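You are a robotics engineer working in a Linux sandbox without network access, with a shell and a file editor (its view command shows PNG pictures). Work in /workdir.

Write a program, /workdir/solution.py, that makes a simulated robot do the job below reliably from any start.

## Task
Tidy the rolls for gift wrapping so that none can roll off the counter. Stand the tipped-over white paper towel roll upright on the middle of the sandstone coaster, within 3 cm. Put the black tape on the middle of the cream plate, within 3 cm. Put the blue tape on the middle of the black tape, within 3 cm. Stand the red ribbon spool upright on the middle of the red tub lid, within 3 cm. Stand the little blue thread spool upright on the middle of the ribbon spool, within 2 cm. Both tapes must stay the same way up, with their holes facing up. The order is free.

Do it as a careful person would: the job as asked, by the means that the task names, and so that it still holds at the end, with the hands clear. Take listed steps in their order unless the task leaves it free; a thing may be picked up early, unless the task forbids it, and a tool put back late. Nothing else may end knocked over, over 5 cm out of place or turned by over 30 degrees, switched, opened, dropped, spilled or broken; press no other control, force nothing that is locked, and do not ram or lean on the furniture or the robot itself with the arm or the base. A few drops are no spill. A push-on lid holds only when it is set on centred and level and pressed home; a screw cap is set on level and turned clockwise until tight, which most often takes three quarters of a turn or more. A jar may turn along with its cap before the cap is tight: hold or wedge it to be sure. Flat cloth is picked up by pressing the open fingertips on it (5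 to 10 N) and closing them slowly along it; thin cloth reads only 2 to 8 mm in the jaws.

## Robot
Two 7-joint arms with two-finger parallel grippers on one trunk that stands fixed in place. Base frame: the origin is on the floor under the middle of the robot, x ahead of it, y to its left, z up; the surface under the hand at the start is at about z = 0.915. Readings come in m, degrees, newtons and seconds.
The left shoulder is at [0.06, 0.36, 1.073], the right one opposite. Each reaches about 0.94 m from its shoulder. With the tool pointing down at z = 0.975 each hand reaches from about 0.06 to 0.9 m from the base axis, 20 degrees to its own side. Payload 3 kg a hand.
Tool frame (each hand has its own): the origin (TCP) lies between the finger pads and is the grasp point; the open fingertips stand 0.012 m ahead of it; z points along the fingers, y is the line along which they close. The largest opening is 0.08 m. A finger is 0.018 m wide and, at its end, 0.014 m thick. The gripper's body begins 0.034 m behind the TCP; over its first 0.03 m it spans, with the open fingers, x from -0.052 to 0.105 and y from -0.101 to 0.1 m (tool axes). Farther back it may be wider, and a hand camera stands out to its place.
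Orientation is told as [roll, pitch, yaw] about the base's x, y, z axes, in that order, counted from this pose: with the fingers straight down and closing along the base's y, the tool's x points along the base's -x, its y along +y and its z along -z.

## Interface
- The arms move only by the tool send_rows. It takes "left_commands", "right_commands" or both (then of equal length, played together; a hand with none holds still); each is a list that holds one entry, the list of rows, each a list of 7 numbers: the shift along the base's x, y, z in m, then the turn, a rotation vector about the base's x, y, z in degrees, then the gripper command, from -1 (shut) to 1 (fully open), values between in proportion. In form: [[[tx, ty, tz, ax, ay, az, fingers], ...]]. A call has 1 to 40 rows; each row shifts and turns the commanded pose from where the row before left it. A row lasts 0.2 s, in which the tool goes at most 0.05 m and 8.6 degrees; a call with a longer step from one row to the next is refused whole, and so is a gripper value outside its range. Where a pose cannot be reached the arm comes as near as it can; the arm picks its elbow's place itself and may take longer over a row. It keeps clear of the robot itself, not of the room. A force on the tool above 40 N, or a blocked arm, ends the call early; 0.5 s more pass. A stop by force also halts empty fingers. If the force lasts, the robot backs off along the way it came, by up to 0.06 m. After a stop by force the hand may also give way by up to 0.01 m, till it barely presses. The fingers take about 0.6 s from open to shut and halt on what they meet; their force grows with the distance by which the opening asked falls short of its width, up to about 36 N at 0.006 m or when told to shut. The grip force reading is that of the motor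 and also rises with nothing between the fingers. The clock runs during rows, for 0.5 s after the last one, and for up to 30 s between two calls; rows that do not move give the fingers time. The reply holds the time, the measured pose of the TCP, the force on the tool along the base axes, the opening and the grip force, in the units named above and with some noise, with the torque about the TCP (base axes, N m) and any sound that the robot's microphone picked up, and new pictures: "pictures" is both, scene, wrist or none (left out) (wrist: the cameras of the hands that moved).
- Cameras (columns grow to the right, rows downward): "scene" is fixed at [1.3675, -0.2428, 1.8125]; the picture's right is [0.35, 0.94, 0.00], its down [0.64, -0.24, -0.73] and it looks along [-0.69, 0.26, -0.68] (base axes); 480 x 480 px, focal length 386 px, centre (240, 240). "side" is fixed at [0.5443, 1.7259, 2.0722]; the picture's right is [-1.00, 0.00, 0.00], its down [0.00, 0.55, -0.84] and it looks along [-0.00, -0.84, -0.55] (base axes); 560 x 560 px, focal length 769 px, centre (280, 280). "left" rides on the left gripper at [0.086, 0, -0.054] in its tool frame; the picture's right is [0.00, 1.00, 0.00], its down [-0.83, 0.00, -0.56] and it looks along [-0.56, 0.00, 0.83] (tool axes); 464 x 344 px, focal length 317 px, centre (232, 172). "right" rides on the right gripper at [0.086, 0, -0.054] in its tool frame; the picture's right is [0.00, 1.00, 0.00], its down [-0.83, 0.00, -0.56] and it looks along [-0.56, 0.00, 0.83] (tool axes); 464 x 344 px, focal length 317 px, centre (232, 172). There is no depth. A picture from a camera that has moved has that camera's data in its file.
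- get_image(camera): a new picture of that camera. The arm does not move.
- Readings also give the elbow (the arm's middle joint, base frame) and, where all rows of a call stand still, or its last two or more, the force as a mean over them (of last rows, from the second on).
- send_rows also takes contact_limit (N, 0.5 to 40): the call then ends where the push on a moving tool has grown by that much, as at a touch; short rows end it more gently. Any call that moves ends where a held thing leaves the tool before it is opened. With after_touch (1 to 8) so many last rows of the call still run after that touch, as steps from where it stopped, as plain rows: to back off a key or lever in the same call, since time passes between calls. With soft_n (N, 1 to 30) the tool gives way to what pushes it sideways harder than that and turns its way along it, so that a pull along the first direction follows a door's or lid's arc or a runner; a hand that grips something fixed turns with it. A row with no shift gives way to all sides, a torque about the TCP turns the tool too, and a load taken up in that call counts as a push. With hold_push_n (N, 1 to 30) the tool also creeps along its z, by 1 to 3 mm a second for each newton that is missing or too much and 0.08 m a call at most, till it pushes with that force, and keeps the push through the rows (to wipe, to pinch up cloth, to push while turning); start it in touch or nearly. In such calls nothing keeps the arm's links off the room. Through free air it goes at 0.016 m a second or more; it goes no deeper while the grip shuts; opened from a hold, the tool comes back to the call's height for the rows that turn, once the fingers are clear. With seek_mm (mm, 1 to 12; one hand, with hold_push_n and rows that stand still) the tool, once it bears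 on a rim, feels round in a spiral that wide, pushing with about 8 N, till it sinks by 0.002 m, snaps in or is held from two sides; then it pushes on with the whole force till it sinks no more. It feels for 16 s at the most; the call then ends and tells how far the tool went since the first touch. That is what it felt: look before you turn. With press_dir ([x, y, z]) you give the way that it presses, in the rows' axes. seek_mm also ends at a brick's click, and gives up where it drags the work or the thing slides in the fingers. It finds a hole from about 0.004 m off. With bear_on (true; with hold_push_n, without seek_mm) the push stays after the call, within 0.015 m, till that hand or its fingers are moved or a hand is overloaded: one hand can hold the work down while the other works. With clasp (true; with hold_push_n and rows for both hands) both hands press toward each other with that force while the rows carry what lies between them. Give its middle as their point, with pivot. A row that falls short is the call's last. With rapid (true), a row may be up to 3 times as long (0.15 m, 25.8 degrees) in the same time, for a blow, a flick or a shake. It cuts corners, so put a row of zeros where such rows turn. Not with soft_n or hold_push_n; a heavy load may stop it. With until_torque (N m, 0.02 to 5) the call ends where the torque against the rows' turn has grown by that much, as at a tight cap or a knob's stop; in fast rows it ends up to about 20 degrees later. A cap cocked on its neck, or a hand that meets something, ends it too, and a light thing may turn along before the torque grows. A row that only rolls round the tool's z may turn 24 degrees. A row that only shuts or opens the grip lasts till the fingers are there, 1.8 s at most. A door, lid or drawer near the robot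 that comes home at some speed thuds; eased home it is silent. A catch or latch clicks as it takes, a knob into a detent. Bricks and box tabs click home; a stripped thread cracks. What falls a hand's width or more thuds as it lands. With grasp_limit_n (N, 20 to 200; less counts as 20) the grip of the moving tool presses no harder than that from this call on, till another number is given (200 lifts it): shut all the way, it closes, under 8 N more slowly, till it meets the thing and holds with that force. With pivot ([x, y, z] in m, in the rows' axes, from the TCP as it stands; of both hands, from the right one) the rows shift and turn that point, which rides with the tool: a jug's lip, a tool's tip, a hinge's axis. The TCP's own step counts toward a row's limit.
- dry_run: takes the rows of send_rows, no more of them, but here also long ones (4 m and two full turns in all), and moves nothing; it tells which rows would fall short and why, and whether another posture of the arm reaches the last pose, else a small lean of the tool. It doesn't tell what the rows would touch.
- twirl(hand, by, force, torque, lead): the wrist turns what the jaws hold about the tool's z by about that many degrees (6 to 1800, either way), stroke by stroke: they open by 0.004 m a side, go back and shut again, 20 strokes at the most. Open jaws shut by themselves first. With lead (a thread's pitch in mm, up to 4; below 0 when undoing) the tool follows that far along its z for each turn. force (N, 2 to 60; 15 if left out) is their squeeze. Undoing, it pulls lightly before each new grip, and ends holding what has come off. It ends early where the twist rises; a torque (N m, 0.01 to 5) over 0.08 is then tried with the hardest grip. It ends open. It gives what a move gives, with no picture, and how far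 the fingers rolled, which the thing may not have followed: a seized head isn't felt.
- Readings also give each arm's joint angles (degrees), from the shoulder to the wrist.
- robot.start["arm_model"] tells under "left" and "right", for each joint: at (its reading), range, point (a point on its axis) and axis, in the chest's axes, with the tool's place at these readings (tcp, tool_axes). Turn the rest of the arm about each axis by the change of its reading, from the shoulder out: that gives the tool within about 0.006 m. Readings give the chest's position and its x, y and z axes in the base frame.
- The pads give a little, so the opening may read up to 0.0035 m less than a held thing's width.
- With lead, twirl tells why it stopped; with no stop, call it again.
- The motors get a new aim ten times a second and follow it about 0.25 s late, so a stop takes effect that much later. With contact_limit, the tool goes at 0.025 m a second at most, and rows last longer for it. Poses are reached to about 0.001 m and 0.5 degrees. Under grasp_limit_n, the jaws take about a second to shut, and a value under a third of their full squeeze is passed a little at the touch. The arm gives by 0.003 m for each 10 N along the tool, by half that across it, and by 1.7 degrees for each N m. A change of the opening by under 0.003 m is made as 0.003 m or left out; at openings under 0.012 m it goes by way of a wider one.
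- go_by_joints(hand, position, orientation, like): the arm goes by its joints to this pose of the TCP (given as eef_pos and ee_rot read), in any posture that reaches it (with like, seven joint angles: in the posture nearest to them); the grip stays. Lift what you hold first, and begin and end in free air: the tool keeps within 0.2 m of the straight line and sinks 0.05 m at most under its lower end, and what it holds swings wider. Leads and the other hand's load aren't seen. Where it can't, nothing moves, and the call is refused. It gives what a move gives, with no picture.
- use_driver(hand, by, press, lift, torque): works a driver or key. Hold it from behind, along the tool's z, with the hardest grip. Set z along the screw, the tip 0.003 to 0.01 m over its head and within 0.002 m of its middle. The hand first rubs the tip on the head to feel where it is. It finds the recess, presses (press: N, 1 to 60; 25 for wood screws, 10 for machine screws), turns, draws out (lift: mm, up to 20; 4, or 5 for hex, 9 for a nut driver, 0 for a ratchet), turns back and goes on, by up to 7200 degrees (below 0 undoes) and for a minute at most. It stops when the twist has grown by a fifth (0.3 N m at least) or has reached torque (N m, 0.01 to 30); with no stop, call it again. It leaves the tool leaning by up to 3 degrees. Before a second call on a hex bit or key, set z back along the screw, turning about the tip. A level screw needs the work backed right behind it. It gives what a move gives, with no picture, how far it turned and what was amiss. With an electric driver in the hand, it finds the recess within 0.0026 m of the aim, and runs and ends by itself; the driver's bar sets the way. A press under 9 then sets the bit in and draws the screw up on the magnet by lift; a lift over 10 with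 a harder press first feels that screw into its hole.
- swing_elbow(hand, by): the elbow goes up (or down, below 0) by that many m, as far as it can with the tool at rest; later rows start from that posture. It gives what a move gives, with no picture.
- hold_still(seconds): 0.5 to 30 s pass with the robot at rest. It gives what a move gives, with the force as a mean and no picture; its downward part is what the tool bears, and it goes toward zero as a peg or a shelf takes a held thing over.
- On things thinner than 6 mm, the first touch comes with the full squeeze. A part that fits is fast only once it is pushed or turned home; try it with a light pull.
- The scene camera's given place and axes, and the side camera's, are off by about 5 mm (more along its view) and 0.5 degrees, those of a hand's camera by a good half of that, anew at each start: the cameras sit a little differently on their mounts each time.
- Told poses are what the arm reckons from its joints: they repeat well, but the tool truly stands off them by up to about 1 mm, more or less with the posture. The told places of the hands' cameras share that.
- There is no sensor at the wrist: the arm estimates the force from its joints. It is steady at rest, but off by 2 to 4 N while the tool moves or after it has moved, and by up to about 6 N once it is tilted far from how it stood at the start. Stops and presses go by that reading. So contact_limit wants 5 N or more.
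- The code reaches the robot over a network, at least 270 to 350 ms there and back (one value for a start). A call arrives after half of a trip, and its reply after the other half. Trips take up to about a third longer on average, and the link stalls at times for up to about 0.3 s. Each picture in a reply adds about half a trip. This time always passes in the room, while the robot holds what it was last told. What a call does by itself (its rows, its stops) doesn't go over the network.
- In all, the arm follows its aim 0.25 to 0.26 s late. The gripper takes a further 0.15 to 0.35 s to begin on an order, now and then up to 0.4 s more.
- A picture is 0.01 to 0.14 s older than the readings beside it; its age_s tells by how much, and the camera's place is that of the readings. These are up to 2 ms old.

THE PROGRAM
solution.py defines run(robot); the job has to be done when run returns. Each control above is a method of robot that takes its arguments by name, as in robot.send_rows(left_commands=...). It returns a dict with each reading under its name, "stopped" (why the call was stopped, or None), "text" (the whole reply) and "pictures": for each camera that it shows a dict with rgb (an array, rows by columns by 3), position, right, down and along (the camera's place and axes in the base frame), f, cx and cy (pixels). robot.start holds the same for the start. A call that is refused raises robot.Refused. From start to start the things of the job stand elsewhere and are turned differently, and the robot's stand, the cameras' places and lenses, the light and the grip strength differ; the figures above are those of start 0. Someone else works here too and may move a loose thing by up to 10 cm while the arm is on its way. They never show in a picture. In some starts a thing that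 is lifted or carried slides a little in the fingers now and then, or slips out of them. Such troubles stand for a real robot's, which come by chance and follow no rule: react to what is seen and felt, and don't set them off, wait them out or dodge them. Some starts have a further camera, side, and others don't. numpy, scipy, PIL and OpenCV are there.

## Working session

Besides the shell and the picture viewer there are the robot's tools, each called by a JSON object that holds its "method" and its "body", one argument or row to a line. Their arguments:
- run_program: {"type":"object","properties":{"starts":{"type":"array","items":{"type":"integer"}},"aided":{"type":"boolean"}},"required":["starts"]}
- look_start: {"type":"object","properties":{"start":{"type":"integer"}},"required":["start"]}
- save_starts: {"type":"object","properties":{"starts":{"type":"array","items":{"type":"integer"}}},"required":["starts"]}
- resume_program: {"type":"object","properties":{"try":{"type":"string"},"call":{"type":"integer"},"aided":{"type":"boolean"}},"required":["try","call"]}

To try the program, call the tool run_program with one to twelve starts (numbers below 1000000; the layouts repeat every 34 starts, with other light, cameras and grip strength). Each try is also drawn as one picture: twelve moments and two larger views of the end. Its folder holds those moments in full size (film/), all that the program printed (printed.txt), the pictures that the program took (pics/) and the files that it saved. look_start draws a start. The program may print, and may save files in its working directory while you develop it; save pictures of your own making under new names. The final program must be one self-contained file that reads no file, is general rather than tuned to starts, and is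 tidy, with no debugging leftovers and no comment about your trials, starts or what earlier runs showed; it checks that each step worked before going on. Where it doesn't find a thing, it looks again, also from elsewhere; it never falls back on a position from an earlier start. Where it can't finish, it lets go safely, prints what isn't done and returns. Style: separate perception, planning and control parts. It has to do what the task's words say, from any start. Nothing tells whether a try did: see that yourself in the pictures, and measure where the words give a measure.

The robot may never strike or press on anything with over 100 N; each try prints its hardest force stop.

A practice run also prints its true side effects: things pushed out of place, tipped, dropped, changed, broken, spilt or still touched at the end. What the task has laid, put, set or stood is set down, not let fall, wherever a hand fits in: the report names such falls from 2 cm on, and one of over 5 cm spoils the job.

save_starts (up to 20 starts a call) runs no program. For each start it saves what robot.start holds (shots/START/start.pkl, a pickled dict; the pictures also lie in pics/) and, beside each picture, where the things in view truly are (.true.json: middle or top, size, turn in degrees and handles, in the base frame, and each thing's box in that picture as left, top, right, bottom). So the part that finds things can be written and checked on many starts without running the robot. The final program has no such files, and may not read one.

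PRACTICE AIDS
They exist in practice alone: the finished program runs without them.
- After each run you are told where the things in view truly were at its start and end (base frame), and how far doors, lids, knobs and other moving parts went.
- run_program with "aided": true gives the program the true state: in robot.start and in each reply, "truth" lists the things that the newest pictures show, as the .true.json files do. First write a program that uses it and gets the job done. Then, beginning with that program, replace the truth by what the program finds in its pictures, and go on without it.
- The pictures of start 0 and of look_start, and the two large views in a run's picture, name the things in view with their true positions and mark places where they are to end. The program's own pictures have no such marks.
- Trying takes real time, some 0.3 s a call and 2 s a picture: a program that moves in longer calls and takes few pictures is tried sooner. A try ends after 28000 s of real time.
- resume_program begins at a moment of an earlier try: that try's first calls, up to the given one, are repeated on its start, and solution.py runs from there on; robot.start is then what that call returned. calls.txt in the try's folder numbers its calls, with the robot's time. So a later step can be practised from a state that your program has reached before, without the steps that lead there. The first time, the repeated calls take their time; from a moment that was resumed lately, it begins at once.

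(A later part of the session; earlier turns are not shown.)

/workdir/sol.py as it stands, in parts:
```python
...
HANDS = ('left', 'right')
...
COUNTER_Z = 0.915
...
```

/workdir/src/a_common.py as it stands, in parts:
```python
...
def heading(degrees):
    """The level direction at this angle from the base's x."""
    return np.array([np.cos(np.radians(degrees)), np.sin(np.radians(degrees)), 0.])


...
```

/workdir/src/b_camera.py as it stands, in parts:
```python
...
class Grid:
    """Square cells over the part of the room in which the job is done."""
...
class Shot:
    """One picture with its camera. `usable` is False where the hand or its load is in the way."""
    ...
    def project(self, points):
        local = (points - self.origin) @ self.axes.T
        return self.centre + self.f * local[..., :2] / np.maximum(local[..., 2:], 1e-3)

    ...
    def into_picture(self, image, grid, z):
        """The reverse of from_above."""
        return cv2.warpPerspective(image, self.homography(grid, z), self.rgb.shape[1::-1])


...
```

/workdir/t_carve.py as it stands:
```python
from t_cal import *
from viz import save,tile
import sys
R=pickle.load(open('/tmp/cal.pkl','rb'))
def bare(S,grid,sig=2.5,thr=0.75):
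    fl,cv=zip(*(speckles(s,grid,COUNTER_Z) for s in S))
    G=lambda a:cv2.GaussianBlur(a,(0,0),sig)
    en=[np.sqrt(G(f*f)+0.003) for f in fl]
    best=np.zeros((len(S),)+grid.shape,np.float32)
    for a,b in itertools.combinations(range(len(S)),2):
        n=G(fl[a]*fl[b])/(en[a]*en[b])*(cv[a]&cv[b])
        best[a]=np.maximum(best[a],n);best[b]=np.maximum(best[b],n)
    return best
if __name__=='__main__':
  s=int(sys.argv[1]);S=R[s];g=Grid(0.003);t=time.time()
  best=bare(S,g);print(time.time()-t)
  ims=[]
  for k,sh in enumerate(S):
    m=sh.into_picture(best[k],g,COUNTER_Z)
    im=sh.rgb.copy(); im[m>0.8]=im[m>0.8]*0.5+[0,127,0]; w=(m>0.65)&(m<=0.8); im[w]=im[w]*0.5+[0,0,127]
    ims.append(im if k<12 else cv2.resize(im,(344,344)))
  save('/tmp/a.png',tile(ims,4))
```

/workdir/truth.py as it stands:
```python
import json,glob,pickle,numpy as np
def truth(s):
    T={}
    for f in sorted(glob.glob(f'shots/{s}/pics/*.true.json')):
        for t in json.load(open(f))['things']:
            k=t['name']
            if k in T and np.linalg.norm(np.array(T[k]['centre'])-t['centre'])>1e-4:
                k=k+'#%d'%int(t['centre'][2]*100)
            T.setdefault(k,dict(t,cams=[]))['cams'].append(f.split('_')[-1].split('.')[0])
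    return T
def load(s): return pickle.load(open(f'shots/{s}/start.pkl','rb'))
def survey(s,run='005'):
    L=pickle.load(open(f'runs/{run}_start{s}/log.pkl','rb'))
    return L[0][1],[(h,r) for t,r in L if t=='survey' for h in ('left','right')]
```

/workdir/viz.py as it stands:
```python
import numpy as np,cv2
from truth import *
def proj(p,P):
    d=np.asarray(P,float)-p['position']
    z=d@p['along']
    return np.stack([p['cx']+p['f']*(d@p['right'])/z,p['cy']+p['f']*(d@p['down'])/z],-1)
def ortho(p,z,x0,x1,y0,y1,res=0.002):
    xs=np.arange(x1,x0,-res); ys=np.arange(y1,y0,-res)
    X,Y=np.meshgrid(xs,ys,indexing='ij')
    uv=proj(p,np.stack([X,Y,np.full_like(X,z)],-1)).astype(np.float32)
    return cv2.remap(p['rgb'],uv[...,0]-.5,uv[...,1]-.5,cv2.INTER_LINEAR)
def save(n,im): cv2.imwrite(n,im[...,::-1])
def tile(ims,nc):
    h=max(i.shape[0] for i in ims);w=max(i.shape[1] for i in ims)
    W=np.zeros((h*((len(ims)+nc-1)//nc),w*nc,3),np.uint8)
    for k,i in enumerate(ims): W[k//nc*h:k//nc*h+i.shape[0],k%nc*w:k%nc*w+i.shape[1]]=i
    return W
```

View /tmp/a.png

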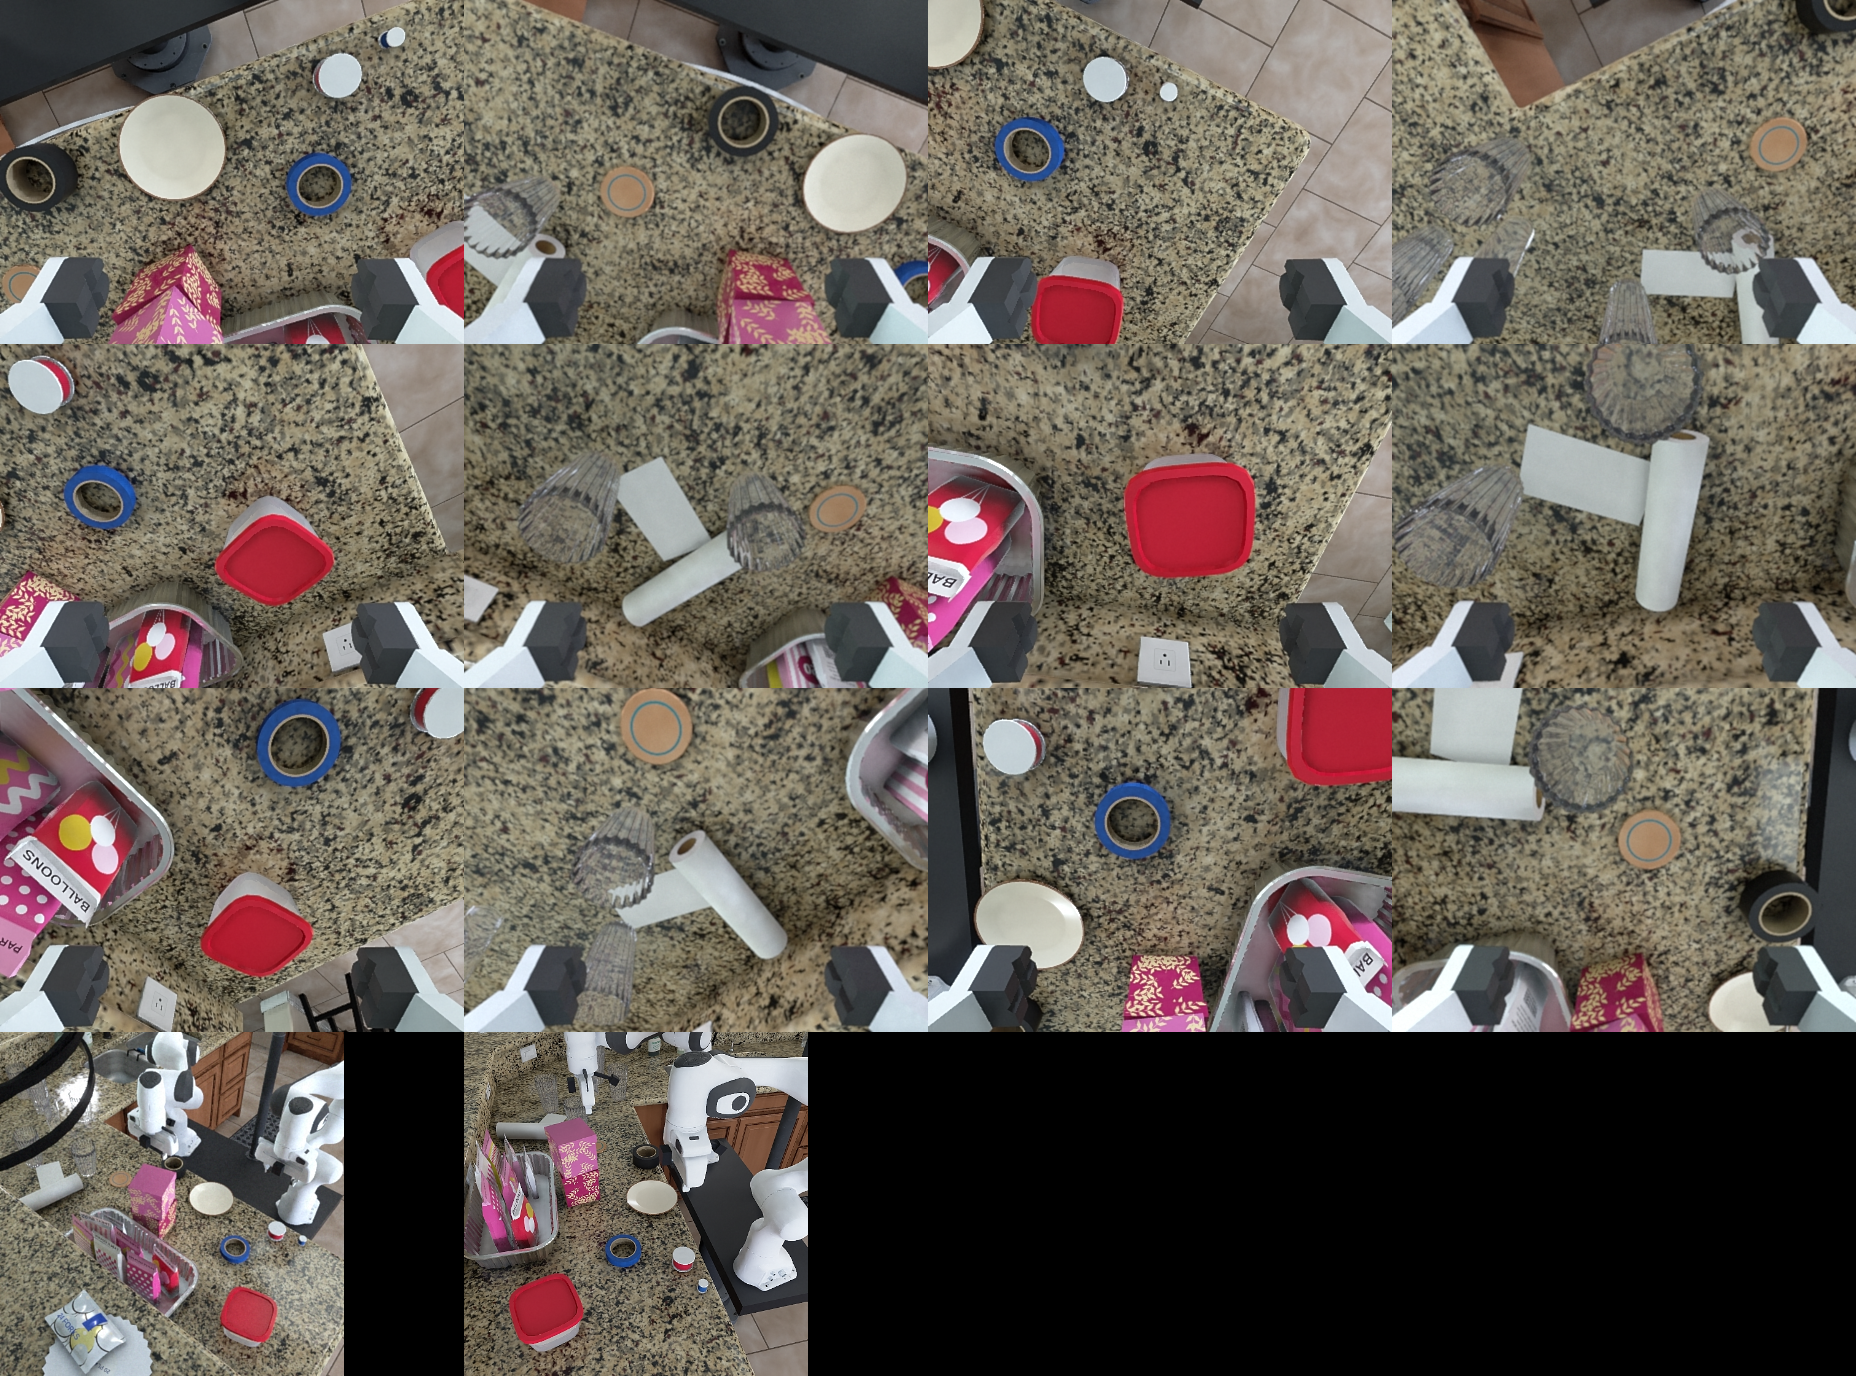

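```bash
cd /workdir && cat > t_col.py <<'E'
from t_cal import *
from t_carve import bare
np.set_printoptions(precision=2,suppress=True,linewidth=200)
R=pickle.load(open('/tmp/cal.pkl','rb'))
spec={'black':('duct tape',0.024,0.048),'blue':('masking tape',0.0125,0.048),'plate':('side plate',-0.002,0.05),'coaster':('sandstone coaster',0.0035,0.015),'ribtop':('ribbon spool',0.02,0.02),'thrtop':('thread spool',0.016,0.005),'lid':('food tub lid',0.003,0.04),'roll':('paper towel roll',0.03,0.005)}
g=Grid(0.003)
out={k:[] for k in spec}; gran=[]
for s in range(1,13):
    S=R[s];T=truth(s);B=bare(S,g)
    line=[]
    for k,sh in enumerate(S):
        m=sh.into_picture(B[k],g,COUNTER_Z)>0.8
        if m.sum()<500: line.append(None); continue
        gm=sh.rgb[m].mean(0); line.append(gm)
        if k>=12: continue
        for n,(tn,dz,r) in spec.items():
            c=np.array(T[tn]['centre'])+[0,0,dz]
            P=np.array([c+r*heading(a) for a in range(0,360,30)])
            uv=np.round(sh.project(P)).astype(int)
            if (uv<3).any() or (uv[:,0]>460).any() or (uv[:,1]>340).any() or not sh.usable[uv[:,1],uv[:,0]].all(): continue
            out[n].append(np.r_[s,k,np.median(sh.rgb[uv[:,1],uv[:,0]],0),gm])
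    print(s,'L',[np.round(line[k]).astype(int).tolist() for k in range(0,12,2) if line[k] is not None],'R',[np.round(line[k]).astype(int).tolist() for k in range(1,12,4) if line[k] is not None],[None if l is None else np.round(l).astype(int).tolist() for l in line[12:]])
for n,v in out.items():
    v=np.array(v); q=v[:,2:5]/v[:,5:8]; l=q.mean(1)
    print(n,len(v),'lum',np.percentile(l,[3,10,50,90,97]),'r',np.percentile(q[:,0]/l,[3,10,50,90,97]),'g',np.percentile(q[:,1]/l,[3,10,50,90,97]),'b',np.percentile(q[:,2]/l,[3,10,50,90,97]))
E
python t_col.py; python - <<'E'
import sys; sys.path.insert(0,'/workdir')
import os; os.chdir('/workdir')
from truth import *
for k,v in truth(7).items(): print(k,{a:b for a,b in v.items() if a not in('name','cams','box')})
E
```

```text
1 L [[139, 129, 115], [143, 133, 118], [133, 123, 109], [134, 122, 109], [135, 125, 110], [126, 116, 105]] R [[109, 103, 91], [105, 100, 87], [115, 108, 94]] [[137, 128, 113], [138, 129, 117]]
2 L [[113, 98, 78], [123, 109, 87], [127, 112, 90], [112, 96, 79], [112, 97, 77], [114, 96, 79]] R [[120, 114, 95], [105, 101, 83], [117, 110, 90]] [[146, 136, 113], [130, 121, 104]]
3 L [[110, 94, 73], [108, 93, 72], [109, 94, 72], [104, 90, 71], [109, 92, 70], [96, 82, 64]] R [[135, 115, 88], [115, 100, 75], [116, 99, 74]] [[119, 110, 92], [133, 119, 101]]
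4 L [[125, 114, 92], [131, 120, 97], [113, 103, 82], [119, 105, 84], [119, 108, 86], [114, 101, 81]] R [[133, 114, 87], [125, 108, 81], [127, 108, 81]] [[108, 94, 73], [90, 79, 61]]
5 L [[121, 109, 91], [119, 106, 89], [111, 99, 82], [108, 93, 80], [108, 96, 80], [125, 109, 93]] R [[110, 100, 86], [110, 102, 87], [111, 102, 87]] [[113, 101, 86], [84, 75, 62]]
6 L [[112, 98, 81], [130, 114, 94], [128, 112, 91], [115, 100, 84], [113, 98, 80], [116, 101, 84]] R [[119, 103, 79], [109, 95, 72], [111, 95, 72]] [[124, 105, 88], [127, 111, 92]]
7 L [[113, 107, 92], [118, 113, 97], [114, 109, 93], [119, 110, 95], [114, 107, 90], [110, 101, 89]] R [[120, 114, 97], [109, 104, 88], [119, 113, 96]] [[130, 125, 109], [104, 96, 82]]
8 L [[114, 102, 84], [119, 108, 88], [108, 97, 80], [109, 97, 80], [110, 98, 79], [111, 99, 83]] R [[116, 102, 81], [111, 100, 79], [117, 104, 82]] [[118, 103, 83], [109, 95, 83]]
9 L [[138, 125, 104], [143, 131, 109], [154, 140, 117], [143, 130, 111], [145, 132, 110], [141, 127, 108]] R [[130, 118, 103], [122, 110, 93], [111, 100, 84]] [[102, 100, 91], [132, 126, 111]]
10 L [[119, 109, 91], [126, 116, 97], [121, 111, 93], [123, 111, 94], [127, 116, 97], [119, 107, 92]] R [[118, 105, 89], [107, 97, 81], [129, 117, 98]] [[138, 127, 110], [112, 104, 91]]
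11 L [[140, 118, 91], [149, 126, 98], [148, 125, 96], [138, 116, 89], [145, 122, 93], [145, 121, 93]] R [[107, 101, 84], [101, 97, 79], [95, 91, 73]] [[133, 121, 100], [143, 134, 115]]
12 L [[139, 127, 111], [130, 120, 104], [137, 126, 109], [121, 109, 94], [142, 129, 110], [131, 119, 104]] R [[123, 113, 98], [117, 108, 93], [111, 102, 87]] [[123, 106, 90], [125, 111, 96]]
black 33 lum [0.34 0.36 0.4  0.53 0.55] r [0.83 0.83 0.86 0.88 0.9 ] g [0.93 0.94 0.95 0.97 0.97] b [1.15 1.16 1.19 1.22 1.22]
blue 53 lum [0.77 0.78 0.83 0.86 0.88] r [0.35 0.36 0.39 0.42 0.43] g [0.79 0.8  0.81 0.82 0.83] b [1.75 1.76 1.8  1.84 1.85]
plate 27 lum [1.74 1.76 1.84 1.94 1.96] r [0.92 0.92 0.93 0.94 0.94] g [0.97 0.98 0.99 0.99 0.99] b [1.07 1.07 1.09 1.1  1.1 ]
coaster 63 lum [1.02 1.07 1.17 1.23 1.25] r [1.15 1.16 1.17 1.18 1.19] g [0.96 0.96 0.97 0.98 0.98] b [0.84 0.85 0.86 0.87 0.88]
ribtop 51 lum [1.84 1.87 1.95 2.09 2.14] r [0.85 0.85 0.87 0.88 0.89] g [0.96 0.96 0.97 0.98 0.99] b [1.13 1.14 1.16 1.18 1.19]
thrtop 44 lum [1.82 1.85 1.93 2.07 2.15] r [0.86 0.86 0.87 0.89 0.89] g [0.95 0.96 0.97 0.98 0.98] b [1.13 1.14 1.16 1.18 1.19]
lid 41 lum [0.69 0.7  0.79 0.87 0.88] r [1.79 1.8  1.94 2.04 2.07] g [0.32 0.34 0.38 0.45 0.46] b [0.6  0.62 0.68 0.74 0.75]
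roll 50 lum [1.82 1.84 1.93 2.   2.02] r [0.87 0.87 0.88 0.89 0.91] g [0.96 0.96 0.97 0.97 0.98] b [1.12 1.14 1.15 1.17 1.18]
paper towel roll {'centre': [0.819, -0.428, 0.951], 'size': [0.072, 0.068, 0.28], 'yaw': 76.0, 'tilt': 90, 'foot_top_z': [0.906, 0.995]}
sandstone coaster {'centre': [0.542, -0.288, 0.918], 'size': [0.1, 0.1, 0.007], 'yaw': 59.0, 'tilt': 0, 'foot_top_z': [0.915, 0.922]}
duct tape {'centre': [0.345, -0.141, 0.939], 'size': [0.115, 0.115, 0.048], 'yaw': -83.0, 'tilt': 0, 'foot_top_z': [0.915, 0.963]}
side plate {'centre': [0.381, 0.098, 0.924], 'size': [0.19, 0.19, 0.018], 'yaw': -80.0, 'tilt': 0, 'foot_top_z': [0.915, 0.933]}
masking tape {'centre': [0.532, 0.321, 0.927], 'size': [0.112, 0.112, 0.025], 'yaw': -137.0, 'tilt': 0, 'foot_top_z': [0.915, 0.94]}
ribbon spool {'centre': [0.361, 0.4, 0.935], 'size': [0.068, 0.068, 0.04], 'yaw': -1.0, 'tilt': 0, 'foot_top_z': [0.915, 0.955]}
food tub lid {'centre': [0.762, 0.519, 1.013], 'size': [0.162, 0.162, 0.01], 'yaw': 105.0, 'tilt': 0, 'foot_top_z': [1.008, 1.018]}
thread spool {'centre': [0.335, 0.5, 0.931], 'size': [0.029, 0.029, 0.032], 'yaw': -173.0, 'tilt': 0, 'foot_top_z': [0.915, 0.947]}
gift box lid {'centre': [0.642, 0.009, 1.174], 'size': [0.128, 0.128, 0.028], 'yaw': -72.0, 'tilt': 0, 'foot_top_z': [1.16, 1.188]}
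pink gift box {'centre': [0.642, 0.009, 1.118], 'size': [0.121, 0.121, 0.133], 'yaw': -72.0, 'tilt': 0, 'foot_top_z': [1.051, 1.184]}
gift box lid#103 {'centre': [0.638, 0.005, 1.038], 'size': [0.128, 0.128, 0.028], 'yaw': -81.0, 'tilt': 0, 'foot_top_z': [1.024, 1.051]}
pink gift box#98 {'centre': [0.638, 0.005, 0.981], 'size': [0.121, 0.121, 0.133], 'yaw': -81.0, 'tilt': 0, 'foot_top_z': [0.915, 1.048]}
cake candles pack {'centre': [0.806, -0.04, 1.008], 'size': [0.105, 0.029, 0.18], 'yaw': -84.0, 'tilt': 0, 'foot_top_z': [0.918, 1.098]}
treat bags pack {'centre': [0.855, -0.07, 1.02], 'size': [0.134, 0.037, 0.204], 'yaw': -76.0, 'tilt': 0, 'foot_top_z': [0.918, 1.122]}
streamers pack {'centre': [0.857, 0.09, 1.036], 'size': [0.12, 0.043, 0.237], 'yaw': -90.0, 'tilt': 0, 'foot_top_z': [0.918, 1.155]}
paper straws pack {'centre': [0.92, -0.055, 1.041], 'size': [0.115, 0.045, 0.246], 'yaw': -94.0, 'tilt': 0, 'foot_top_z': [0.918, 1.164]}
```

```bash
cd /workdir && cat > t_cls.py <<'E'
from t_cal import *
from viz import save,tile
import sys
def ramp(x,lo,hi): return np.clip((x-lo)/(hi-lo),0,1)
def counter_colour(shot):
    small=cv2.resize(shot.rgb,None,fx=.5,fy=.5,interpolation=cv2.INTER_AREA).astype(np.float32)+1
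    mean=cv2.GaussianBlur(small,(0,0),5)
    grain=cv2.GaussianBlur(np.abs(small-cv2.GaussianBlur(small,(0,0),3))[...,1],(0,0),5)/mean[...,1]
    r,b=mean[...,0]/mean[...,1],mean[...,2]/mean[...,1]
    m=(grain>0.09)&(r>0.98)&(r<1.3)&(b>0.68)&(b/r<0.9)&(cv2.erode(shot.usable,np.ones((21,21),np.uint8))[::2,::2]>0)
    return np.median(mean[m],0),m
if __name__=='__main__':
  R=pickle.load(open('/tmp/cal.pkl','rb'))
  from t_carve import bare
  g=Grid(0.003)
  np.set_printoptions(precision=2,suppress=True,linewidth=200)
  E=[]
  for s in range(1,13):
    S=R[s];B=bare(S,g)
    for k,sh in enumerate(S):
        m=sh.into_picture(B[k],g,COUNTER_Z)>0.8
        if m.sum()<500: continue
        c,mm=counter_colour(sh)
        E.append(np.r_[k,c/sh.rgb[m].mean(0),mm.mean()])
  E=np.array(E)
  for k in range(14):
    e=E[E[:,0]==k]; print(k,e[:,1:].mean(0),e[:,1:].std(0),(e[:,1]/e[:,3]).std().round(3))
  L=pickle.load(open('runs/004_start0/log.pkl','rb'))
  ims=[]
  for t,r in L:
    for c,p in r.get('pictures',{}).items():
      if c in HANDS:
        sh=Shot(c,p); col,m=counter_colour(sh); print(t,c,col,m.mean().round(2))
        ims.append(cv2.resize(np.clip(sh.rgb/col*[120,110,95],0,255).astype(np.uint8),None,fx=.66,fy=.66))
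  save('/tmp/a.png',tile(ims,6))
E
python t_cls.py
```

```text
0 [1.03 1.03 1.04 0.52] [0.01 0.01 0.01 0.03] 0.005
1 [1.02 1.02 1.02 0.53] [0.01 0.01 0.02 0.04] 0.012
2 [1.03 1.03 1.03 0.47] [0.01 0.   0.01 0.03] 0.006
3 [1.02 1.03 1.04 0.66] [0.01 0.01 0.02 0.04] 0.008
4 [1.03 1.03 1.03 0.6 ] [0.01 0.01 0.01 0.03] 0.007
5 [1.01 1.01 1.02 0.72] [0.01 0.01 0.02 0.04] 0.007
6 [1.03 1.04 1.03 0.58] [0.01 0.01 0.01 0.04] 0.016
7 [0.99 0.98 0.98 0.65] [0.02 0.02 0.03 0.06] 0.018
8 [1.04 1.03 1.05 0.56] [0.01 0.01 0.01 0.05] 0.006
9 [1.02 1.02 1.03 0.66] [0.01 0.01 0.02 0.05] 0.009
10 [1.02 1.03 1.03 0.56] [0.01 0.01 0.01 0.05] 0.012
11 [0.99 0.98 0.98 0.57] [0.01 0.02 0.03 0.06] 0.017
12 [0.99 0.98 0.98 0.54] [0.06 0.07 0.09 0.06] 0.035
13 [0.98 0.97 0.96 0.53] [0.07 0.09 0.1  0.07] 0.043
start right [88.59 80.31 70.93] 0.48
start left [115.52 106.09  92.6 ] 0.76
duct tape pre right [84.46 77.75 67.86] 0.77
duct tape near right [81.48 75.94 67.26] 0.52
duct tape at right [77.64 72.05 63.98] 0.37
grip right [79.45 74.11 65.82] 0.35
duct tape lift right [102.75  95.89  84.47] 0.51
duct tape carry right [110.71 100.8   87.7 ] 0.26
duct tape low right [106.7   95.13  83.55] 0.23
duct tape set right [96.52 83.93 73.69] 0.21
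grip right [87.82 77.3  68.2 ] 0.2
duct tape away right [111.53 102.11  90.05] 0.58
masking tape pre left [127.22 117.03 101.47] 0.67
masking tape near left [114.81 106.8   94.26] 0.44
masking tape at left [99.71 92.5  81.52] 0.26
grip left [103.42  95.57  85.29] 0.28
masking tape lift left [125.88 116.63 101.07] 0.74
masking tape carry left [111.18 100.45  86.91] 0.48
masking tape low left [118.71 107.39  93.14] 0.41
masking tape set left [99.4  89.82 77.86] 0.32
grip left [98.13 87.5  75.85] 0.36
masking tape away left [114.41 104.39  90.74] 0.58
ribbon spool pre left [137.22 126.5  108.67] 0.56
ribbon spool near left [121.79 109.58  96.07] 0.4
ribbon spool at left [90.76 81.47 71.82] 0.23
grip left [97.71 88.03 77.94] 0.23
ribbon spool lift left [135.31 126.06 110.43] 0.46
ribbon spool carry left [125.33 110.8   94.72] 0.16
ribbon spool low left [127.99 110.7   97.45] 0.1
ribbon spool set left [122.82 107.33  96.58] 0.06
grip left [104.64  88.67  81.04] 0.04
ribbon spool away left [113.96 101.65  84.66] 0.53
thread spool pre left [129.32 119.79 103.8 ] 0.67
thread spool near left [116.21 106.87  92.88] 0.5
thread spool at left [105.37  95.53  83.3 ] 0.29
grip left [108.31 100.3   86.93] 0.33
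thread spool lift left [125.19 114.75  98.69] 0.67
thread spool carry left [118.24 104.98  87.61] 0.4
thread spool low left [124.31 111.19  93.64] 0.26
thread spool set left [117.55 104.54  88.25] 0.2
grip left [110.61  98.2   83.43] 0.2
thread spool away left [124.14 111.69  94.31] 0.58
turn right [109.08 101.05  89.59] 0.59
pre right [93.91 87.38 77.3 ] 0.33
at right [96.97 90.18 79.03] 0.13
grip right [103.73  96.26  84.29] 0.22
lift right [110.66 102.87  90.  ] 0.27
lift right [118.3  109.19  96.36] 0.61
```

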